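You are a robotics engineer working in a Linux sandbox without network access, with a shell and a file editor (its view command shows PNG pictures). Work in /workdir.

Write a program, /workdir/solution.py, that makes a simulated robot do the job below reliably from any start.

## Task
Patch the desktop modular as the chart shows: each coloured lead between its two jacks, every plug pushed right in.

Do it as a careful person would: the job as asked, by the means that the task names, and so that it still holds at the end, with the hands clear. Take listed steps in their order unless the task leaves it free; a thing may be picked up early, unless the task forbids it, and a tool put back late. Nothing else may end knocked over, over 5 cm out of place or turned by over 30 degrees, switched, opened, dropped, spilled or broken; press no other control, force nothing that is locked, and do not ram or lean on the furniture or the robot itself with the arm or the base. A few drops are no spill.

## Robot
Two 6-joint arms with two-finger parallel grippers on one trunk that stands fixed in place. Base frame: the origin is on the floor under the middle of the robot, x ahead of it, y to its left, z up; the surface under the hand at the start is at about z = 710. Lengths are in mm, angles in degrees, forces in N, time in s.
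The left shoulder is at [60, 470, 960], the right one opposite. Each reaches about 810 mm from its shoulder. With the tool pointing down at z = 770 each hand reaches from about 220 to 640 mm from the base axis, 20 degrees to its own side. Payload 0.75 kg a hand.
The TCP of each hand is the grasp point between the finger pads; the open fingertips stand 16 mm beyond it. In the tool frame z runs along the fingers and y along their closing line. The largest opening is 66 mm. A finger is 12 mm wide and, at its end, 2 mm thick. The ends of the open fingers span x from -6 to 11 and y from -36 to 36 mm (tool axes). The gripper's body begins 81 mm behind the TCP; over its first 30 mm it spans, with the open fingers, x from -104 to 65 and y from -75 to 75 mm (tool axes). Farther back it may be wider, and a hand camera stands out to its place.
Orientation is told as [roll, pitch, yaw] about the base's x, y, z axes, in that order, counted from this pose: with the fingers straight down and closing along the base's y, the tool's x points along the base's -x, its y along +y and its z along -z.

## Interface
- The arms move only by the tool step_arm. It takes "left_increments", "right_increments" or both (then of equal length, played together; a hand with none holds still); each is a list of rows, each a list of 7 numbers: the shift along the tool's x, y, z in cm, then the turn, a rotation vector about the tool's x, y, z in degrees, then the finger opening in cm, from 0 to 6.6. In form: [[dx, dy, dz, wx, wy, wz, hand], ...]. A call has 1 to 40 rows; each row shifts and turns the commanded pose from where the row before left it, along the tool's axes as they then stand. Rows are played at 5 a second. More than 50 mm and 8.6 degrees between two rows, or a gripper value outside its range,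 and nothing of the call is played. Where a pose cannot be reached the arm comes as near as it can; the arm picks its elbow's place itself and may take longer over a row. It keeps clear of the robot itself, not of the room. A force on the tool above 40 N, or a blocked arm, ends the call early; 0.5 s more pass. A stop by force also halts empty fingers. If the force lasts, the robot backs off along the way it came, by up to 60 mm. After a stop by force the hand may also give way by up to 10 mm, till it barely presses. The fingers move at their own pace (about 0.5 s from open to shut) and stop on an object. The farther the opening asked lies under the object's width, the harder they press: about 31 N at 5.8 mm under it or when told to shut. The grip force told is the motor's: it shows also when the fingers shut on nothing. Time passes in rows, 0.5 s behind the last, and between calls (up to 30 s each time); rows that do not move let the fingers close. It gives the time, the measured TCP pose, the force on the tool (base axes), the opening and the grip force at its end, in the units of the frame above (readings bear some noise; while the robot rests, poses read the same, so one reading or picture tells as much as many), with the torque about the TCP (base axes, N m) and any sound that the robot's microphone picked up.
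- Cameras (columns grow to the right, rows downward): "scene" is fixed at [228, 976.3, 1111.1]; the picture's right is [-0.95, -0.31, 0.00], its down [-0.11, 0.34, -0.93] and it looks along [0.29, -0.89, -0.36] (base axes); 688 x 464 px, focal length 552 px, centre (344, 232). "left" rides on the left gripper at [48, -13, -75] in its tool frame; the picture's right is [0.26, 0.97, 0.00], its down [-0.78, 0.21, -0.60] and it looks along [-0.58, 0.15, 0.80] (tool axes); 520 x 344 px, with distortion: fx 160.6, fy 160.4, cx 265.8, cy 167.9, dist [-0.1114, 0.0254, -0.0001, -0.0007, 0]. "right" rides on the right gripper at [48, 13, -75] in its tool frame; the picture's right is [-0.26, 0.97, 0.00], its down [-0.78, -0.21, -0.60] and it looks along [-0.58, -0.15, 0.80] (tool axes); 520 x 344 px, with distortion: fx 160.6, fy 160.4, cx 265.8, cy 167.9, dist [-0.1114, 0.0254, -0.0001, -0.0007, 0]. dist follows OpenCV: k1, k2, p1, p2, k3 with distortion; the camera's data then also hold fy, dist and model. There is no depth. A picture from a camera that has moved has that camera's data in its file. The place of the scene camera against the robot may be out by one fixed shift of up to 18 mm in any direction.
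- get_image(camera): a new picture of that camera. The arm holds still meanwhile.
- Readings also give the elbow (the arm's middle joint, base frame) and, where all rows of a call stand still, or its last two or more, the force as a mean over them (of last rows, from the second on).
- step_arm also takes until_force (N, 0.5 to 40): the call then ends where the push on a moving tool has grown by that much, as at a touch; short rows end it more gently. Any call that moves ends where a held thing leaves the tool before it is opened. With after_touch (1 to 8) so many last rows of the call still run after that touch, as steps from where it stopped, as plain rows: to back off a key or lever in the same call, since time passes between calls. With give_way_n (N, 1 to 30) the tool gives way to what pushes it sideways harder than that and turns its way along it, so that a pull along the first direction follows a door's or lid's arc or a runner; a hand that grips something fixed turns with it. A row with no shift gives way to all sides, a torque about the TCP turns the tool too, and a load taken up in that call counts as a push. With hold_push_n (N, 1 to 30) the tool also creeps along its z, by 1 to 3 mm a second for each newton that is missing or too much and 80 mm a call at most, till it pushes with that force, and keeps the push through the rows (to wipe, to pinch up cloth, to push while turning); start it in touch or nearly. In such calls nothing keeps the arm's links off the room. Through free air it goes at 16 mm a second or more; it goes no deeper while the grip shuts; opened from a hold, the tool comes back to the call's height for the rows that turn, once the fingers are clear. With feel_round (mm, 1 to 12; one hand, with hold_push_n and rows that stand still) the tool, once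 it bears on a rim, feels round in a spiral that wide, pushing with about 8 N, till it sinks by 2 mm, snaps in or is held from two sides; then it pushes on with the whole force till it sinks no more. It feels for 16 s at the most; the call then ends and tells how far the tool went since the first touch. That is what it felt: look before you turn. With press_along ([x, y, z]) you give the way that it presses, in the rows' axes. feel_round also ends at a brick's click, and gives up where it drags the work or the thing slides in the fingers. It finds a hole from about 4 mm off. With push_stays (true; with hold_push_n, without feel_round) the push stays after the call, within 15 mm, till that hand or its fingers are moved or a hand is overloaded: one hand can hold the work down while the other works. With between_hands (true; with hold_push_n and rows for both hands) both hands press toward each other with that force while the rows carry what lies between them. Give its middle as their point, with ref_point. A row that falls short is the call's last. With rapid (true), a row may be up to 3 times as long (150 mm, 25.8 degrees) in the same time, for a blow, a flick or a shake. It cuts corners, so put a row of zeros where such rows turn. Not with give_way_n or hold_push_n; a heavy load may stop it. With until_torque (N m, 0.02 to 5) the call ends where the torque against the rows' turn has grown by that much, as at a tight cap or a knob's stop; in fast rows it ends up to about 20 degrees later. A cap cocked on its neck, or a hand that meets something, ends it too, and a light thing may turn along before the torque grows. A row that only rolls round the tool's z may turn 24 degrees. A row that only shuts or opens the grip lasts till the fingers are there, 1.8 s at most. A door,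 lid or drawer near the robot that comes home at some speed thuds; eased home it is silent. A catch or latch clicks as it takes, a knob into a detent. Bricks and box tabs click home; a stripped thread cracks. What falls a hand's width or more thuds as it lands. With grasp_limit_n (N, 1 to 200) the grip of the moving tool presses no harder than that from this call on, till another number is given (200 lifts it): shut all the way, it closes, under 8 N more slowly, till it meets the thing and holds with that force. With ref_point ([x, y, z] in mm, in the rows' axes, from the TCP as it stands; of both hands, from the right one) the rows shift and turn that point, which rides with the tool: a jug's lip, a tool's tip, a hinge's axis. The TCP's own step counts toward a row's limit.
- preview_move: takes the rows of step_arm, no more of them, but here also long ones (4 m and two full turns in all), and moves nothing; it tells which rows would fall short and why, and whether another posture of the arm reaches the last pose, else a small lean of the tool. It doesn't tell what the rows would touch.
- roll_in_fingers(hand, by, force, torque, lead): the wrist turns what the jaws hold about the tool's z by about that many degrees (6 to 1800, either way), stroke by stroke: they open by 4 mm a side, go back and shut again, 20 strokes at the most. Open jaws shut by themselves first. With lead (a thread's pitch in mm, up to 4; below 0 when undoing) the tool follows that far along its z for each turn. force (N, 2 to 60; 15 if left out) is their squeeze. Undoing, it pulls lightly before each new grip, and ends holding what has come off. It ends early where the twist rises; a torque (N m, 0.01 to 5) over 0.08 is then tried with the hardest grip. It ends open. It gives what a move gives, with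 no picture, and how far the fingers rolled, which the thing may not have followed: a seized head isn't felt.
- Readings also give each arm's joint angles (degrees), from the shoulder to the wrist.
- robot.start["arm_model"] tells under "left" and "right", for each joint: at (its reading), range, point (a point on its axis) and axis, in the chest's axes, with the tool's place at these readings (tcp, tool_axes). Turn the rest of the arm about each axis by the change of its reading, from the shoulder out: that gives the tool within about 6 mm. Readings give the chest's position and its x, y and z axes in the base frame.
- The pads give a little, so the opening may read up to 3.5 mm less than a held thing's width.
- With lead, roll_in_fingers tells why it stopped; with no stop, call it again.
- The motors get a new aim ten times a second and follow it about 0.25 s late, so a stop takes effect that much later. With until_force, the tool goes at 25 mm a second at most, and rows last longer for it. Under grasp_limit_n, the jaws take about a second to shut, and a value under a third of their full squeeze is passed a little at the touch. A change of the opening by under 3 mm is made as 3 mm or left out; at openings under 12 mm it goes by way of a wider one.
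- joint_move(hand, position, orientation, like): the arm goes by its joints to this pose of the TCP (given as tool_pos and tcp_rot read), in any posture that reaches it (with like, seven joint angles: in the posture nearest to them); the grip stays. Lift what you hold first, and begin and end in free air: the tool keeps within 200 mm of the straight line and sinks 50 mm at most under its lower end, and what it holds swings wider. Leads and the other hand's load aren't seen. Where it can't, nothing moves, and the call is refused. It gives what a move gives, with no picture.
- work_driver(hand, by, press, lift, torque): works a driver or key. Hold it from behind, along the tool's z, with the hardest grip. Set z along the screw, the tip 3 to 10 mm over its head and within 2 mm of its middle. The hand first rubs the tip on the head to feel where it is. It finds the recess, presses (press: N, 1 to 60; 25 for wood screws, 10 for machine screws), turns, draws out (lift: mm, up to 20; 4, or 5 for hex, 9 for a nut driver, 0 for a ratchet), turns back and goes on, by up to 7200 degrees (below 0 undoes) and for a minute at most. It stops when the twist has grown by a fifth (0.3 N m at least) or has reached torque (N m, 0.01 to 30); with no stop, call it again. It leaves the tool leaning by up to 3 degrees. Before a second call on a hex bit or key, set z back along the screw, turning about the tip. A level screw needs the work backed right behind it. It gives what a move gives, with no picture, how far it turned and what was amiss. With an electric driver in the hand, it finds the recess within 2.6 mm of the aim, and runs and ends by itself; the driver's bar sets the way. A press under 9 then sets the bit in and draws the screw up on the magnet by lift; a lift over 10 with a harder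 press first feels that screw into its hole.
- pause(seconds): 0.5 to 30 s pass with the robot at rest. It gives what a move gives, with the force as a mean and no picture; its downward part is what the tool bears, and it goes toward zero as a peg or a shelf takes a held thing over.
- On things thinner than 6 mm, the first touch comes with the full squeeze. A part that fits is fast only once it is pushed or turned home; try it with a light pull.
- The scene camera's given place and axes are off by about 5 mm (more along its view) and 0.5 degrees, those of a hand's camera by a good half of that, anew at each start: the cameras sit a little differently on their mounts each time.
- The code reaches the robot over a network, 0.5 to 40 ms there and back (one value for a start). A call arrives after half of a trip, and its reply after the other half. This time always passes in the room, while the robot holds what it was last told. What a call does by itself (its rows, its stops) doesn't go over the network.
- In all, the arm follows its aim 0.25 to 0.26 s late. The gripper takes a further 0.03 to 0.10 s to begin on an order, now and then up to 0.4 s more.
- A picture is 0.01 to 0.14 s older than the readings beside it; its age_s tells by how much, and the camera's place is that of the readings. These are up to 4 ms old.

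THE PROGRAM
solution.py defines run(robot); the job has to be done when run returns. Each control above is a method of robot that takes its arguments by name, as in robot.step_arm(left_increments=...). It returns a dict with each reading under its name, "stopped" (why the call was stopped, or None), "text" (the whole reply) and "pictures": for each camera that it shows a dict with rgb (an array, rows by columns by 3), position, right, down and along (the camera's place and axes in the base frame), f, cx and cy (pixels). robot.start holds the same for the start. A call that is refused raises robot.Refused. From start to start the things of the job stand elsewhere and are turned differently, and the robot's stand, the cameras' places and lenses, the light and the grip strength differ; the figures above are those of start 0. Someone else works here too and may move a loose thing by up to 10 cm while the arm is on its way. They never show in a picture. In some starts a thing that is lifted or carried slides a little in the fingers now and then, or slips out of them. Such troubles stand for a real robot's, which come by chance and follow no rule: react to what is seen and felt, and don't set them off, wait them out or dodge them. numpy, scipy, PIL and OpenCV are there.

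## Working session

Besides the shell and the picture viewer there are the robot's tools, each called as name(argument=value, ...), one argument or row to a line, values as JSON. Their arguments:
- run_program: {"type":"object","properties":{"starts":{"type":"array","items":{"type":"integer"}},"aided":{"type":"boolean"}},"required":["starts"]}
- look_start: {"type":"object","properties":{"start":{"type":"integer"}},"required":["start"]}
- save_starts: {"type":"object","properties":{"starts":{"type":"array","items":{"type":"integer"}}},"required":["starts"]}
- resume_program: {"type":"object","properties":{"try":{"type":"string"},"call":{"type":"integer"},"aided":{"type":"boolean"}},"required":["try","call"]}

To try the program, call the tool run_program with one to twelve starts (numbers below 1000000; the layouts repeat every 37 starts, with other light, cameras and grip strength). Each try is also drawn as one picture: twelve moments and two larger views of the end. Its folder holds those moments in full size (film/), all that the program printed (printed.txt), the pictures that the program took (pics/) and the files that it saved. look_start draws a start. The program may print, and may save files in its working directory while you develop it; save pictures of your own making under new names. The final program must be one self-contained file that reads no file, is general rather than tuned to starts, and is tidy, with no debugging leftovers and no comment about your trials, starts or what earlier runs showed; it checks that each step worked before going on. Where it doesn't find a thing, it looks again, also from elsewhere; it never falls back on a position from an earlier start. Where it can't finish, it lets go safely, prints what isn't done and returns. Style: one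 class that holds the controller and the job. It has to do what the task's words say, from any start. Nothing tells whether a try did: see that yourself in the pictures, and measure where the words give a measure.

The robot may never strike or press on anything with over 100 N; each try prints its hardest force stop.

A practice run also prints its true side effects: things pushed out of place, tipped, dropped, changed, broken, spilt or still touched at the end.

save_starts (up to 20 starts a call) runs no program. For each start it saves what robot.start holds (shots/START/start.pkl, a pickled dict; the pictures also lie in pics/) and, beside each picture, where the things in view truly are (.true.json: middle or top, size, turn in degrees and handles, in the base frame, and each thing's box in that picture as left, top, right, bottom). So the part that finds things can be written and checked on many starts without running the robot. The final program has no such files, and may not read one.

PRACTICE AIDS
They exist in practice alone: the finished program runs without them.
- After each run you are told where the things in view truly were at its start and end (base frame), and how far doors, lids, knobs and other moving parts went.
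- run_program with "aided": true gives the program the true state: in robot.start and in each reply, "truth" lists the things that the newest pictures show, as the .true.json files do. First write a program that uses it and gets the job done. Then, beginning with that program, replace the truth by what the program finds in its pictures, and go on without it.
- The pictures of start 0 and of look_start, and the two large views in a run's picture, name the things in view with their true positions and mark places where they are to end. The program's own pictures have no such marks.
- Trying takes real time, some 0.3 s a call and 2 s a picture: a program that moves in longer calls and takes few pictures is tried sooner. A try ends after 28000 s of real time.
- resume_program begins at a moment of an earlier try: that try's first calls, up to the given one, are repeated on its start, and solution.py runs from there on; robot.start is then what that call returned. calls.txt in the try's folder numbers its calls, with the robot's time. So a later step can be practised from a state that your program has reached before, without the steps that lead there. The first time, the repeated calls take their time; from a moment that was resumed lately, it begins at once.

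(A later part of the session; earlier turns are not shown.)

```bash
cd /workdir && cat src/30_class.py
```

```text
class GiveUp(Exception):
    """A step could not be done."""


class Patcher:
    """Controller of both arms, and the job."""

    def __init__(self, robot):
        self.robot = robot
        self.reading = robot.start
        self.command = {hand: self.read_pose(hand) for hand in HANDS}
        self.grip = {hand: WIDE_OPEN for hand in HANDS}
        self.errors = {hand: np.zeros(12) for hand in HANDS}
        self.panel = np.array([410.0, 0.0, DESK_Z + CASE_HEIGHT, 0.0])
        self.ring_views = []
        self.chart = None
        self.white = {}
        self.held = {hand: None for hand in HANDS}
        self.parked = set()
        self.wiring = {}
        self.standing = {}
        self.seated = set()
        self.last_seen = {}
        self.setbacks = collections.Counter()
        self.sounds = []

    # ---- Where the arms are

    def read_pose(self, hand):
        axes = Rotation.from_euler("xyz", self.reading[hand + "_tcp_rot"], degrees=True).as_matrix() @ TOOL_DOWN
        return np.array(self.reading[hand + "_tool_pos"], float), axes

    def read_joints(self, hand):
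        return np.delete(self.reading[hand + "_joint angles"], 2)

    def joints(self, hand):
        return self.read_joints(hand) + self.errors[hand][:6]

    @staticmethod
    def corrected(hand, joints, offsets, position, axes):
        """A pose on the hand as read, moved to where the joint offsets put it."""
        read_tcp, read_axes = forward(hand, joints)
        true_tcp, true_axes = forward(hand, joints + offsets)
        change = true_axes @ read_axes.T
        return true_tcp + change @ (position - read_tcp), change @ axes

    def pose(self, hand):
        return self.corrected(hand, self.read_joints(hand), self.errors[hand][:6], *self.read_pose(hand))

    def force(self, hand):
        return np.array(self.reading[hand + "_ft_force"], float)

    def opening(self, hand):
        return self.reading[hand + "_opening"]

    # ---- What stands in their way

    def to_panel(self, points):
        return (points - self.panel[:3]) @ about_z(self.panel[3])

    def from_panel(self, points):
        return points @ about_z(self.panel[3]).T + self.panel[:3]

    def jack_place(self, jack):
        return self.from_panel(JACK_PLACES[JACKS.index(jack)])

    def desk_z(self):
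        return self.panel[2] - CASE_HEIGHT

    def chart_frame(self, x, y, yaw):
        return np.array([x, y, self.desk_z()]), about_z(yaw) @ about_y(CHART_LEAN - 90)

    def chart_distance(self, points):
        origin, axes = self.chart_frame(*(self.chart or (max(self.panel[0] + 140, 580), self.panel[1], 0)))
        spare = np.array([0, 0 if self.chart else 60, 0])
        return box_distance((points - origin) @ axes, CHART_LOW - spare, CHART_HIGH + spare)

    def room_distance(self, points, but=None):
        """Distance of each point from the furniture, the modular, the chart and the plugs in all jacks but one."""
        local = self.to_panel(points)
        distances = [points[:, 2] - self.desk_z(), box_distance(points, STAND_LOW, STAND_HIGH), self.chart_distance(points),
                     box_distance(local, CASE_LOW, CASE_HIGH), post_distance(local, KNOB_PLACES, 13, 20),
                     self.plug_distance(points, but)]
        return np.min(distances, axis=0)

    def plug_distance(self, points, but=None, radius=BARREL_RADIUS, rise=0.0):
        """Distance of each point from the plugs in the jacks, or from a wider space for their cables."""
        jacks = [jack for jack in self.standing if jack != but]
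        if not jacks:
            return np.full(len(points), 1000.0)
        heights = [PLUG_TIP - PLUG_BACK - self.depth_in(jack) + rise for jack in jacks]
        return post_distance(self.to_panel(points), JACK_PLACES[[JACKS.index(jack) for jack in jacks]], radius, heights)

    def depth_in(self, jack):
        return HOME if jack in self.seated else RESTING

    def clearance(self, hand, joints):
        """How far a hand and what it holds are from everything else."""
        tcp, axes = forward(hand, joints)
        hold = self.held[hand]
        load = [hold.centre + PLUG_POINTS[:, None] * hold.axis] if hold else []
        points = np.concatenate([finger_points(self.grip[hand]), BODY_POINTS] + load)
        return self.room_distance(points @ axes.T + tcp).min()

    # ---- Moving

    def take(self, reply):
        self.reading = reply
        if reply.get("heard"):
            self.sounds.append(str(reply["heard"]))

    def step(self, hand, position=None, axes=None, grip=None, stride=25.0, rest=0, **options):
        """Move the commanded pose along a straight line; tell whether it went all the way."""
        start, now = self.command[hand]
        position = start if position is None else position
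        axes = now if axes is None else axes
        if grip is not None:
            self.grip[hand] = grip
        self.parked.discard(hand)
        twist = turn_vector(now.T @ axes)
        count = int(max(1, np.ceil(length(position - start) / stride), np.ceil(length(twist) / 6)))
        rows = []
        for _ in range(count):
            rows.append([*(now.T @ (position - start) / count / 10), *(twist / count), self.grip[hand] / 10])
            now = now @ turn(twist / count)
        rows = np.array(rows + [[0] * 6 + [self.grip[hand] / 10]] * rest).tolist()
        for first in range(0, len(rows), 40):
            self.take(self.robot.step_arm(**{hand + "_increments": rows[first:first + 40]}, **options))
            if self.reading["stopped"] or "out of reach" in self.reading["text"]:
                self.command[hand] = self.read_pose(hand)
                return False
        self.command[hand] = position, axes
        return True

    def shift(self, hand, change, **options):
        return self.step(hand, self.command[hand][0] + change, **options)

    def relax(self, hand):
        """Stop pressing: command the pose that the hand is in."""
        position, axes = self.read_pose(hand)
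        self.step(hand, position, axes, rest=1)

    def point_of(self, hand, point):
        tcp, axes = self.pose(hand)
        return tcp + axes @ point

    def nudge(self, hand, point, change, axes, share=1.0):
        """Shift a point of the tool, and turn the tool about it by a share of the way to some axes."""
        position, commanded = self.command[hand]
        now = self.pose(hand)[1]
        twist = turn(share * turn_vector(axes @ now.T))
        return self.step(hand, position + change + now @ point - twist @ now @ point, twist @ commanded, rest=1)

    def guide(self, hand, point, target, axes, tolerance=1.5):
        """Bring a point of the tool to a target in free air, making up for the joints' sag and friction."""
        for attempt in range(5):
            miss = target - self.point_of(hand, point)
            if attempt and length(miss) < tolerance:
                break
            if not self.nudge(hand, point, miss, axes) or length(self.force(hand)) > 28:
                self.relax(hand)
                break
        return length(target - self.point_of(hand, point)) < max(6, 2 * tolerance)

    def sink(self, hand, point, aim, axes, depth, lag):
        """Lower a point of the tool onto an aim and up to a depth past it, until it lags behind its command.

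        Gives how far past the aim it came, and the force reading of free motion.
        """
        forces, commanded = [self.force(hand)], None
        for _ in range(30):
            miss = aim - self.point_of(hand, point)
            if miss[2] < -8 or commanded is None:
                commanded = miss[2]
                forces.append(self.force(hand))
            if miss[2] >= depth or commanded - miss[2] > lag:
                break
            down = np.clip(-miss[2] - 6, 3, 6)
            commanded += down
            if not self.nudge(hand, point, [*(0.7 * miss[:2] * (miss[2] < -1)), -down], axes, 0.4):
                break
        return aim[2] - self.point_of(hand, point)[2], np.mean(forces[-2:], axis=0)

    def swing_to(self, hand, joints):
        """Go to a posture near the present one, by the joints."""
        joints = joints - self.errors[hand][:6]
        position, axes = forward(hand, joints)
        with warnings.catch_warnings():
            warnings.simplefilter("ignore")
            angles = Rotation.from_matrix(axes @ TOOL_DOWN).as_euler("xyz", degrees=True)
        try:
            self.take(self.robot.joint_move(hand=hand, position=position.tolist(), orientation=angles.tolist(),
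                                            like=np.insert(joints, 2, 0).tolist()))
        except self.robot.Refused:
            return False
        self.parked.discard(hand)
        self.command[hand] = self.read_pose(hand) if self.reading["stopped"] else (position, axes)
        return not self.reading["stopped"]

    def way_over(self, hand, start, goal, level, back):
        """Postures that take the TCP up to a level, straight across as the wrist turns evenly, and down."""
        ends = [forward(hand, joints)[0] for joints in (start, goal)]
        tops = [end + max(level - end[2], 0) * UP for end in ends]
        count = int(max(2, np.ceil(np.abs((goal - start) / [7, 7, 7, 14, 10, 18]).max())))
        return [placed(hand, start + (goal - start) * share,
                       tops[0] + (tops[1] - tops[0]) * share - [back * np.sin(np.pi * share), 0, 0])
                for share in np.linspace(0, 1, count + 1)]

    def travel(self, hand, goal, margin=40.0):
        """Go to a posture through free air, by the lowest way that keeps a margin."""
        for attempt in range(3):
            start = self.joints(hand)
            ways = [self.way_over(hand, start, goal, level, back)
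                    for level, back in ((0, 0), (860, 0), (900, 0), (900, 50), (940, 0), (950, 70), (1000, 40), (1060, 80))]
            rooms = [min(margin + 20 * attempt, *(self.clearance(hand, joints) for joints in way)) for way in ways]
            if max(rooms) < 10:
                return False
            if self.follow(hand, ways[int(np.argmax(rooms))], goal):
                return True
        return False

    def follow(self, hand, way, goal):
        """Pass through enough of a way's postures to stay near it. The arm can't stop with its wrist straight."""
        last = self.joints(hand)
        stops = [joints for joints in way if abs(joints[4]) > 8]
        for joints, after in zip(stops, stops[1:] + [goal]):
            far = np.abs((after - last) / [21, 21, 21, 43, 31, 55]).max() > 1
            corner = joints is way[0] or joints is way[-1]
            if far or (corner and min(np.abs(joints - last).max(), np.abs(joints - goal).max()) > 1.5):
                if not self.swing_to(hand, joints):
                    return False
                last = joints
        return self.swing_to(hand, goal)

    # ---- Looking

    def place_camera(self, view, errors):
        tcp, axes = view.tool = self.corrected(view.hand, view.joints, errors[:6], *view.read_tool)
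        view.position, view.axes = tcp + axes @ (view.mount[0] + errors[6:9]), axes @ view.mount[1] @ turn(errors[9:])

    def picture(self, hand):
        """A picture from a hand's camera, with its true place and the part that the fingers leave free."""
        shot = self.robot.get_image(camera=hand)["pictures"][hand]
        u, _, v = np.linalg.svd(np.array([shot["right"], shot["down"], shot["along"]], float).T)
        tcp, axes = self.read_pose(hand)
        view = SimpleNamespace(hand=hand, rgb=np.asarray(shot["rgb"], np.float32), joints=self.read_joints(hand),
                               read_tool=(tcp, axes), mount=((shot["position"] - tcp) @ axes, axes.T @ u @ v),
                               focal=np.array([shot["f"], shot.get("fy", shot["f"])]),
                               centre=np.array([shot["cx"], shot["cy"]]),
                               distortion=np.array(shot.get("dist", np.zeros(5)), float))
        self.place_camera(view, self.errors[hand])
        view.free = self.free_of_fingers(view, self.opening(hand))
        return view

    @staticmethod
    def free_of_fingers(view, opening):
        hidden = np.zeros(view.rgb.shape[:2], np.uint8)
        tcp, axes = view.tool
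        for flip in (np.eye(3), MIRROR):
            for z in range(16, -70, -4):
                corners = np.concatenate([finger_section(opening, z), finger_section(opening, z - 4)])
                if z < -42:
                    corners = np.concatenate([corners, corners + [2, 22, 0], corners + [2, 45, 0]])
                pixels = np.clip(project(view, corners @ flip @ axes.T + tcp), -2000, 2000)
                cv2.fillConvexPoly(hidden, cv2.convexHull(pixels.astype(np.int32)), 1)
        return 1 - cv2.dilate(hidden, np.ones((9, 9))).astype(np.float32)

    def look_posture(self, hand, eye, target, spins, margin=45.0):
        """A posture with the camera at the eye and the target in the free part of its picture."""
        sight = np.array([-0.12, 0.1 * SIDE[hand], 1.0])
        now = self.joints(hand)
        for spin in spins:
            axes = about_z(spin) @ TOOL_DOWN
            axes = swing(axes @ sight, target - eye) @ axes
            found = [q for q in inverse(hand, eye - axes @ camera_place(hand), axes)
                     if self.clearance(hand, q) > margin]
            if found:
                return min(found, key=lambda q: np.abs(q - now).sum())
        return None

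    def look(self, hand, eye, target, spin=0.0, margin=45.0):
        """Take a picture of a target from about that eye; None if the hand can't get there."""
        self.park(OTHER[hand])
        eye, target = np.array(eye, float), np.array(target, float)
        inward = unit((SHOULDER * [1, -SIDE[hand], 1] - eye) * [1, 1, 0])
        for back in (0, 30, 60, 100, 150):
            posture = self.look_posture(hand, eye + back * (inward + 0.3 * UP), target,
                                        [spin + more for more in (0, 20, -20, 45, -45)], margin)
            if posture is not None and self.travel(hand, posture):
                self.take(self.robot.pause(seconds=0.8))
                return self.picture(hand)
        return None

    def park(self, hand):
        home = np.array([330.0, 430.0 * SIDE[hand], 990.0])
        if hand not in self.parked and self.travel(hand, min(inverse(hand, home, TOOL_DOWN), key=lambda q: abs(q[3]))):
            self.parked.add(hand)

    # ---- The panel, and the arms' errors

    def match_rings(self, view, reach):
        """Match the jacks to the rings of a picture, within a reach of where they are expected."""
        self.place_camera(view, self.errors[view.hand])
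        expected = self.from_panel(JACK_PLACES)
        rings = find_rings(view, expected.min(0) - reach - 60, expected.max(0) + reach + 30, self.panel[2])
        view.jacks, view.pixels = [], np.zeros((0, 2))
        if len(rings):
            bare = self.from_panel(BEFORE_JACKS)
            jacks, matches, view.shift = match_grid(expected[:, :2], bare[:, :2], rings[:, :2], reach)
            view.jacks, view.pixels = jacks, project(view, rings[matches])
        return len(view.jacks)

    def ring_misses(self, view):
        self.place_camera(view, self.errors[view.hand])
        return project(view, self.from_panel(JACK_PLACES[view.jacks])) - view.pixels

    def adjust(self):
        """Fit the panel's place and both arms' errors to all rings seen so far."""
        def misses(values):
            self.panel, self.errors = values[:4], {"left": values[4:16], "right": values[16:]}
            priors = [self.errors[hand] / ERROR_SIZE for hand in HANDS] + [[(self.panel[2] - DESK_Z - CASE_HEIGHT) / 3]]
            return np.concatenate(priors + [self.ring_misses(view).ravel() / 0.5 for view in self.ring_views])

        start = np.concatenate([self.panel, self.errors["left"], self.errors["right"]])
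        misses(least_squares(misses, start, loss="soft_l1", max_nfev=15).x)

    def learn_from(self, view):
        """Add the rings of a picture to the fit, unless they disagree with the others."""
        before = self.panel, self.errors
        self.ring_views.append(view)
        self.adjust()
        if (self.match_rings(view, 4) >= 5 and np.all(np.abs(self.errors[view.hand]) < 5 * ERROR_SIZE)
                and all(np.median(length(self.ring_misses(seen))) < 1.0 for seen in self.ring_views)):
            return True
        self.ring_views.pop()
        self.panel, self.errors = before
        return False

    def find_panel(self, hand, offsets):
        """Look for the whole field of jacks with one hand."""
        known = bool(self.ring_views)
        middle = self.panel[:3].copy()
        for x, y in offsets:
            target = middle + [x, y * SIDE[hand], 0]
            view = self.look(hand, target + [-60, 70 * SIDE[hand], 290], target)
            if view and self.match_rings(view, 100 if known else 250) >= 16:
                if not known:
                    self.panel = self.panel + [*view.shift, 0, 0]
                if self.learn_from(view):
                    return True
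        return False

    def calibrate(self, hand):
        """Look at the jacks from all sorts of postures to learn the errors of an arm."""
        side = np.array([1, SIDE[hand], 1])
        offsets = itertools.cycle([(x, y) for y in (0, -90, 90) for x in (20, 80, -40)])
        before = self.panel, self.errors, self.ring_views
        for _ in range(3):
            self.panel, self.errors, self.ring_views = *before[:2], list(before[2])
            if not self.find_panel(hand, itertools.islice(offsets, 9)):
                continue
            for eye, y, spin in [((-60, 90, 250), 30, -20), ((-20, 60, 190), 40, 45), ((-150, 110, 170), 60, 0),
                                 ((-110, 230, 170), 70, -60), ((20, 200, 190), 80, -110), ((-50, 110, 180), 90, -170),
                                 ((-130, 20, 190), 20, 170), ((-70, 170, 170), 90, 100)]:
                view = self.look(hand, self.from_panel(side * eye), self.from_panel(side * [0, y, 0]), spin * SIDE[hand])
                for reach in (14, 34) if view else ():
                    if self.match_rings(view, reach) >= 6 and self.learn_from(view):
                        break
            views = [view for view in self.ring_views if view.hand == hand and self.match_rings(view, 4) >= 5]
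            if len(views) >= 6:
                self.ring_views = before[2] + views
                self.adjust()
                self.white[hand] = self.panel_tint(views)
                return
        raise GiveUp(f"the {hand} arm could not be calibrated on the modular's jacks")

    def panel_tint(self, views):
        """The tint that a camera gives to the grey panel."""
        spots = self.from_panel(level_grid((-50, -170), (50, 170), 0, 4).reshape(-1, 3))
        seen = np.concatenate([pick_up(view.rgb, project(view, spots))[pick_up(view.free, project(view, spots)) > 0.99]
                               for view in views])
        return np.median(tint(seen), axis=0)

    def tints(self, view):
        return tint(cv2.GaussianBlur(view.rgb, (0, 0), 0.6)) - self.white[view.hand]

    # ---- The chart

    def locate_chart(self, views):
        """Place of the chart, from its printed dots."""
        maps = []
        for view in views:
            dark = -np.log(view.rgb.min(-1) + 30)
            maps.append((cv2.GaussianBlur(dark, (0, 0), 1.5) - cv2.GaussianBlur(dark, (0, 0), 6)) * view.free)

        def score(places):
            yaw = np.radians(places[:, 2:])
            sheet = CHART_DOTS @ about_y(CHART_LEAN - 90).T
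            dots = np.stack([places[:, :1] + sheet[:, 0] * np.cos(yaw) - sheet[:, 1] * np.sin(yaw),
                             places[:, 1:2] + sheet[:, 0] * np.sin(yaw) + sheet[:, 1] * np.cos(yaw),
                             self.desk_z() + sheet[:, 2] + 0 * yaw], -1)
            return sum(np.minimum(pick_up(dotted, project(view, dots)), 0.4).mean(1) for view, dotted in zip(views, maps))

        places = block(np.arange(120, 400, 5) + self.panel[0], np.arange(-130, 131, 5) + self.panel[1], range(-12, 13, 3))
        return tuple(climb(score, places[score(places).argmax()], (3, 3, 1.5))[0])

    def chart_wiring(self, views, place):
        """The jacks that the chart marks with each colour."""
        origin, axes = self.chart_frame(*place)
        spots = (CHART_DOTS[:len(JACKS), None] + block((-3, 0, 3), (-3, 0, 3), (0,))) @ axes.T + origin
        seen = np.array([pick_up(view.free, project(view, spots)).min(1) > 0.99 for view in views])
        tints = np.array([pick_up(self.tints(view), project(view, spots)).mean(1) for view in views])
        tints = (tints * seen[..., None]).sum(0) / np.maximum(seen.sum(0), 1)[:, None]
        wiring = {}
        for jack, value in zip(JACKS, tints):
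            if length(value) > 0.25:
                wiring.setdefault(max(COLOURS, key=lambda name: unit(COLOURS[name]) @ value), []).append(jack)
        return wiring if seen.any(0).all() and wiring and all(len(pair) == 2 for pair in wiring.values()) else None

    def read_chart(self):
        views = []
        for hand, y, z in [(hand, y, z) for y, z in ((30, 860), (-60, 890), (90, 840)) for hand in HANDS[::-1]]:
            y = self.panel[1] + y * SIDE[hand]
            view = self.look(hand, [440, y + 30 * SIDE[hand], 1010], [740, y, z])
            views += [view] if view else []
            if len(views) >= 2:
                place = self.locate_chart(views)
                wiring = self.chart_wiring(views, place)
                if wiring:
                    self.chart = place
                    return wiring
        raise GiveUp("the chart could not be read")
```

```bash
cd /workdir && cat src/40_plugs.py src/50_plan.py
```

```text
    # ---- Plugs in pictures

    def support_z(self, points):
        """Height of the desk or the panel under points."""
        on_case = box_distance(self.to_panel(points)[..., :2], CASE_LOW[:2], CASE_HIGH[:2]) < 0
        return np.where(on_case, self.panel[2], self.desk_z())

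    def add_cues(self, view, colour):
        """Give a picture its maps of what is in sight, of a lead's colour, of greyness and of light."""
        tints = self.tints(view)
        wooden = (length(tints - WOOD) < 0.2) & (view.free > 0)
        wood = np.median(tints[wooden], axis=0) if wooden.sum() > 2000 else WOOD
        grey = np.clip(1.2 - 1.2 * length(tints) / length(wood), 0, 1)
        light = np.log(view.rgb.max(-1) + 15)
        view.colour = colour
        view.logs = np.log(cv2.GaussianBlur(view.rgb, (0, 0), 0.5) + 12)
        view.cues = np.dstack([view.free, colour_map(tints, colour, wood), grey, light]).astype(np.float32)

    def spot_plugs(self, view, colour):
        """Plugs of a colour that seem to lie on the desk or the panel, the clearest first."""
        self.add_cues(view, colour)
        paint = cv2.GaussianBlur(view.cues[..., 1] * view.free, (0, 0), 2)
        peaks = np.argwhere((paint > 0.28) & (paint >= ndimage.maximum_filter(paint, 3) - 0.02)
                            & (ndimage.uniform_filter(paint, 41) < 0.6))
        if not len(peaks):
            return []
        sights = rays(view, peaks[np.argsort(-paint[tuple(peaks.T)]), ::-1])
        sights = sights[sights[:, 2] < -0.35]
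        hits = [view.position + sights * ((z + BARREL_RADIUS - view.position[2]) / sights[:, 2:])
                for z in (self.panel[2], self.desk_z())]
        middles = np.where(self.support_z(hits[0])[:, None] > self.desk_z(), *hits)
        seeds = middles[np.sort(np.unique(np.round(middles / 4), axis=0, return_index=True)[1])]
        seeds = seeds[(length(seeds - view.position) < 520) & (self.chart_distance(seeds) > 0)
                      & (box_distance(seeds[:, :2], DESK_LOW, DESK_HIGH) < 0)][:600]
        if not len(seeds):
            return []
        yaws = np.arange(0, 360, 12.0)
        axes = np.tile(direction(yaws, 0), (len(seeds), 1))
        scores = loose_plug_score([view], np.repeat(seeds, len(yaws), 0) - BARREL_MIDDLE * axes, axes).reshape(len(seeds), -1)
        plugs, tried = [], []
        for index in np.argsort(-scores.max(1)):
            if scores[index].max() < 0.5 or len(tried) >= 8:
                break
            if all(length(seeds[index] - earlier) > 12 for earlier in tried):
                tried.append(seeds[index])
                plug = self.fit_lying([view], [*seeds[index], yaws[scores[index].argmax()], 0], (3, 3, 0, 6, 0))
                plugs += [plug] if plug.score > 0.85 and np.all(plug.parts[:3] > (0.25, 0.35, 0.12)) else []
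        plugs.sort(key=lambda plug: -plug.score)
        return [plug for k, plug in enumerate(plugs) if all(length(plug.middle - p.middle) > 11 for p in plugs[:k])]

    def fit_lying(self, views, start, spread):
        """Fit a loose plug by the middle of its barrel, its yaw and its pitch; lying flat is favoured."""
        def score(values):
            axes = direction(values[:, 3], values[:, 4])
            lift = values[:, 2] - self.support_z(values[:, :3]) - BARREL_RADIUS
            doubt = 0.012 * np.minimum(np.abs(lift), 6) + 0.006 * np.minimum(np.abs(values[:, 4]), 10)
            return loose_plug_score(views, values[:, :3] - BARREL_MIDDLE * axes, axes) - doubt

        values, best = climb(score, start, spread)
        axis = direction(values[3], values[4])
        centre = values[:3] - BARREL_MIDDLE * axis
        parts = np.mean([loose_plug_evidence(view, centre[None], axis[None]) for view in views], axis=0)[:, 0]
        return SimpleNamespace(middle=values[:3], centre=centre, axis=axis, values=values, score=best, parts=parts,
                               colour=views[0].colour)


    def fit_hold(self, views, hold):
        """Measure how a plug lies in the fingers: its tilt, slide, depth, side shift and skew."""
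        def poses(values):
            axes = direction(values[:, 4], values[:, 0])
            inward = direction(0.0, values[:, 0] + 90)
            pads = hold.pad + values[:, 2:3] * inward + values[:, 3:4] * [0, 1, 0]
            return pads + (values[:, 1:2] - GRIP_AT) * axes, axes

        def evidence(values):
            centres, axes = poses(values)
            return np.mean([near_plug_evidence(view, centres @ view.tool[1].T + view.tool[0], axes @ view.tool[1].T)
                            for view in views], axis=0)

        def score(values):
            paint, edges = evidence(values)
            moved = np.log1p(((values[:, :2] - hold.values[:2]) / (3, 3)) ** 2).sum(1)
            return 0.7 * paint + edges - 0.012 * moved - 0.01 * np.sum((values[:, 2:] / (1.5, 2, 2)) ** 2, axis=1)

        grid = np.array(list(itertools.product(hold.values[0] + np.arange(-42, 43, 3), np.arange(-18, 13, 1.5), (0,),
                                               (-1.5, 0, 1.5), (0,))))
        starts = [hold.values, grid[score(grid).argmax()]]
        values = max((climb(score, start, (2.5, 1.5, 1, 1, 1), 9) for start in starts), key=lambda found: found[1])[0]
        (centre,), (axis,) = poses(values[None])
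        paint, edges = evidence(values[None])[:, 0]
        return SimpleNamespace(pad=hold.pad, axis=axis, centre=centre, values=values, paint=paint, edges=edges)

    def standing_centre(self, jack):
        return self.jack_place(jack) + (PLUG_TIP - self.depth_in(jack)) * UP

    def loose_plugs(self, view, colour):
        """The loose plugs of a colour in a picture, without any that line up with one in a jack."""
        stands = [self.standing_centre(jack) - BARREL_MIDDLE * UP for jack in self.jacks_with(colour)]
        return [plug for plug in self.spot_plugs(view, colour)
                if all(length(np.cross(unit(plug.middle - view.position), stand - view.position)) > 14 for stand in stands)]

    def jacks_with(self, colour):
        return [jack for jack in self.standing if self.standing[jack] == colour]

    def look_down(self, spot, height, aside=0.0):
        """A picture of a spot on the desk, taken by the hand on its side."""
        hand = "left" if spot[1] > 0 else "right"
        target = np.array([spot[0], spot[1], self.desk_z()])
        return self.look(hand, target + [-30, aside * SIDE[hand], height], target, margin=35)

    def search(self, colour):
        """Yield the loose plugs of a colour that each of ever more pictures shows, likely places first."""
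        side = 1 if self.last_seen.get(colour, [[0, 1]])[0][1] > 0 else -1
        spots = list(self.last_seen.get(colour, [])) + [self.jack_place(jack) + [40, 230 * side, 0] for jack in self.jacks_with(colour)]
        spots += [(x, y * sign) for sign in (side, -side) for x, y in
                  ((640, 290), (620, 480), (480, 300), (460, 480), (580, 110), (400, 110), (340, 330), (720, 380))]
        for spot in spots:
            view = self.look_down(spot, 260)
            if view is None:
                continue
            for other in set(self.wiring) - set(self.last_seen) - {colour}:
                for plug in self.loose_plugs(view, other)[:1]:
                    self.last_seen[other] = [plug.centre]
            plugs = self.loose_plugs(view, colour)
            if plugs:
                yield view, plugs

    def find_plugs(self, colour):
        """The loose plugs of a lead, each seen from two sides."""
        wanted = 2 - len(self.jacks_with(colour))
        for first, guesses in self.search(colour):
            for aside in (90, -90):
                second = self.look_down(guesses[0].centre, 200, aside)
                if second is None:
                    continue
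                self.add_cues(second, colour)
                plugs = [self.fit_pair(first, second, guess) for guess in guesses[:wanted + 1]]
                plugs = sorted((plug for plug in plugs if plug), key=lambda plug: -plug.score)[:wanted]
                if plugs:
                    self.last_seen[colour] = [plug.centre for plug in plugs]
                    return plugs
        raise GiveUp(f"a plug of the {colour} lead was not found")

    def fit_pair(self, first, second, guess):
        """Fit a loose plug to two pictures, flat on its support or higher up along the first line of sight."""
        up_sight = (first.position - guess.middle) / (first.position - guess.middle)[2]
        lowest = self.desk_z() + BARREL_RADIUS - guess.middle[2]
        starts = np.array([[*(guess.middle + rise * up_sight), guess.values[3], pitch]
                           for rise in np.arange(lowest, 50, 3) for pitch in (-36, -24, -12, 0, 12, 24, 36)])
        axes = direction(starts[:, 3], starts[:, 4])
        best = starts[loose_plug_score([first, second], starts[:, :3] - BARREL_MIDDLE * axes, axes).argmax()]
        flat = self.fit_lying([second], guess.values, (4, 4, 0, 3, 0))
        if flat.score > 1.0 and length(flat.middle - guess.middle) < 5 and abs(wrap(flat.values[3] - guess.values[3])) < 5:
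            return flat
        plug = self.fit_lying([first, second], best, (3, 3, 3, 5, 7))
        return plug if plug.score > 0.8 and plug.parts[0] > 0.25 and plug.parts[3] > 0.8 else None

    def ring_offset(self, view, jack):
        """How far a picture shows a jack from where it is expected (None if it can't tell), and if its ring is bare."""
        if not self.match_rings(view, 8):
            return None, False
        sights = rays(view, view.pixels)
        places = self.from_panel(JACK_PLACES[view.jacks])
        offsets = view.position + sights * (self.panel[2] - view.position[2]) / sights[:, 2:] - places
        weights = sights[:, 2] ** 4 / (25 + length(places - self.jack_place(jack))) ** 2
        return weights @ offsets / weights.sum(), JACKS.index(jack) in view.jacks

    def measure_standing(self, views, jack, colour):
        """How much higher than home a jack's plug stands, and how clearly it is seen."""
        rises = np.arange(-5, 22, 0.5)
        centres = self.jack_place(jack) + (PLUG_TIP - HOME + rises[:, None]) * UP
        scores, paints = 0, []
        for view in views:
            self.add_cues(view, colour)
            offset = self.ring_offset(view, jack)[0]
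            sight, paint, _, _ = sample_plug(view, centres + (0 if offset is None else offset), np.tile(-UP, (len(rises), 1)))
            paints.append(paint["barrel"] * sight["barrel"])
            scores = scores + sight["barrel"] * (paint["barrel"] - 0.33 * paint["collar"] - 0.33 * paint["relief"])
        return rises[np.argmax(scores)], np.max(paints, axis=0)[np.argmax(scores)]

    # ---- Choosing how to move a plug

    def rate_way(self, hand, axes, positions, opening, but=None, tips_touch=False):
        """Rate a straight approach through some TCP positions: (merit, postures at its start), or None."""
        postures = [inverse(hand, position, axes, 10) for position in positions]
        if not all(postures):
            return None
        starts = []
        for way in ([min(found, key=lambda q: np.abs(q - start).sum()) for found in postures] for start in postures[0]):
            bend = np.abs(np.array(way)[:, 4]).min()
            if bend > 9 and np.abs(np.diff(way, axis=0)).max() < 45:
                starts.append(way[0])
        if not starts:
            return None
        local = np.concatenate([finger_points(opening), BODY_POINTS])
        spare = 9.0 * tips_touch * (local[:, 2:] > 0) * UP
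        points = np.concatenate([local @ axes.T + position + spare for position in positions[-2:]])
        room = self.room_distance(points, but).min()
        if room < 2:
            return None
        cables = self.plug_distance(points, but, 30, 35)
        stretch = length(positions[-1] - HAND_LENGTH * axes[:, 2] - SHOULDER * [1, -SIDE[hand], 1])
        merit = (min(room, 12) / 12 + 0.6 * min(bend, 28) / 28 - 0.5 * np.clip((stretch - 530) / 60, 0, 1)
                 + 0.5 * np.tanh(np.minimum(cables, 0).mean() / 1.5))
        return merit, starts

    def jack_approach(self, hand, jack, hold, opening=14.0):
        """The best way for a hand with a hold to come down on a jack, or None."""
        best, place = None, self.jack_place(jack)
        depth = HOME if self.wiring_colour(jack) else RESTING
        for azimuth in range(60, 301, 10):
            axes = hold_axes(-UP, direction(azimuth, 0.0), hold.values[0])
            axes = swing(axes @ hold.axis, -UP) @ axes
            tcp = place - axes @ (hold.centre + PLUG_TIP * hold.axis)
            rating = self.rate_way(hand, axes, [tcp + rise * UP for rise in (60, 5, -depth - 4)], opening, jack)
            if rating:
                merit = rating[0] - 0.1 * abs(azimuth - 180) / 90 - 0.4 * self.setbacks[hand, jack, azimuth // 30]
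                if best is None or merit > best.merit:
                    best = SimpleNamespace(merit=merit, axes=axes, postures=rating[1], mark=(hand, jack, azimuth // 30))
        return best

    def wiring_colour(self, jack):
        return next((colour for colour, jacks in self.wiring.items() if jack in jacks), None)

    @staticmethod
    def desk_way(plug, tilt, roll):
        """Hold, tool axes and TCP positions for taking a loose plug."""
        hold = make_hold(tilt, False)
        outward = turn(roll * plug.axis) @ unit(UP - plug.axis * plug.axis[2])
        axes = hold_axes(plug.axis, outward, tilt)
        tcp = plug.centre - axes @ hold.centre
        return hold, axes, [tcp + 55 * UP - 25 * plug.axis, tcp + 22 * UP, tcp]

    def desk_grasps(self, plug):
        """For each hand and tilt, the best way to take a loose plug."""
        for hand, tilt in itertools.product(HANDS, (45, 40, 33, 25, 15, 3)):
            options = []
            for roll in (0, 10, -10, 20, -20):
                hold, axes, positions = self.desk_way(plug, tilt, roll)
                rating = self.rate_way(hand, axes, positions, 26.0, tips_touch=True)
                if rating:
                    mark = hand, plug.colour, tilt, roll
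                    options.append(SimpleNamespace(hand=hand, plug=plug, jack=None, hold=hold, roll=roll, mark=mark, postures=rating[1],
                                                   merit=rating[0] - (roll / 20) ** 2 - (45 - tilt) / 70 - 0.4 * self.setbacks[mark]))
            if options:
                yield max(options, key=lambda option: option.merit)

    def jack_grasps(self, jack):
        """For each hand and tilt, the best way to take a plug that stands in a jack."""
        for hand, tilt in itertools.product(HANDS, (54, 46, 36)):
            hold = make_hold(tilt, True)
            approach = self.jack_approach(hand, jack, hold, 26.0)
            if approach:
                yield SimpleNamespace(hand=hand, plug=None, jack=jack, hold=hold, **vars(approach))

    def drag_risk(self, plug, jack):
        """From 0 to 1, how likely a loose plug is dragged to an awkward place when its lead goes to a jack."""
        offset = (plug.centre - self.jack_place(jack)) * [1, 1, 0]
        if length(offset) < LEAD_DRAG - 30:
            return 0.0
        place = self.jack_place(jack) + unit(offset) * min(length(offset), LEAD_DRAG)
        beside_case = box_distance(self.to_panel(place)[:2], CASE_LOW[:2], CASE_HIGH[:2])
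        room = min(beside_case, self.chart_distance(place * [1, 1, 0] + self.desk_z() * UP))
        return float(np.clip((130 - room) / 80, 0, 1))

    def destinations(self, colour, source, partner):
        """Jacks that a plug may go to next, with the number of moves that its lead still needs from there.

        The plug is loose or stands in the source jack; its partner is a loose plug, a jack or unknown.
        """
        @functools.lru_cache
        def hands_at(jack):
            return {hand for hand in HANDS if any(self.jack_approach(hand, jack, make_hold(tilt, True), 26.0) for tilt in (46, 36))}

        def moves(jack, target):
            return 0 if jack == target else 1 if hands_at(jack) & hands_at(target) else 2

        costs = {}
        for jack in JACKS:
            if jack in self.standing:
                continue
            for target, other in itertools.permutations(self.wiring[colour]):
                if target in self.seated:
                    continue
                cost = moves(jack, target) + 0.6 * self.setbacks[jack] + 10 * (not hands_at(jack) and jack != target)
                if isinstance(partner, tuple):
                    span = length(self.jack_place(jack) - self.jack_place(partner))
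                    cost += moves(partner, other) + 20 * (span > LEAD_SPAN and jack != target) + (span / LEAD_SPAN) ** 2 / 4
                elif partner:
                    distance = length(partner.centre - self.jack_place(jack))
                    cost += 1.7 * self.drag_risk(partner, jack) + distance / 1000
                costs[jack] = min(cost, costs.get(jack, cost))
        return sorted(((cost, jack) for jack, cost in costs.items() if cost < 10 and jack != source))

    def plan_move(self, colour):
        """The best next move for a lead: a grasp, and the jack to take the plug to."""
        jacks = self.jacks_with(colour)
        if len(jacks) < 2:
            plugs = self.find_plugs(colour)
            sources = [(self.desk_grasps(plug), None, (jacks + [other for other in plugs if other is not plug] + [plug])[0])
                       for plug in plugs]
        else:
            sources = [(self.jack_grasps(jack), jack, other) for jack, other in itertools.permutations(jacks)
                       if jack not in self.seated]
        best, least = None, np.inf
        for grasps, source, partner in sources:
            grasps = sorted(grasps, key=lambda grasp: -grasp.merit)
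            if source in self.wiring[colour] and grasps:
                return grasps[0], source, partner
            for cost, jack in self.destinations(colour, source, partner) if grasps else ():
                for grasp in grasps:
                    part = cost - 0.4 * grasp.merit
                    approach = part - 0.4 * 1.6 < least and self.jack_approach(grasp.hand, jack, grasp.hold)
                    if approach and part - 0.4 * approach.merit < least:
                        best, least = (grasp, jack, partner), part - 0.4 * approach.merit
        return best
```

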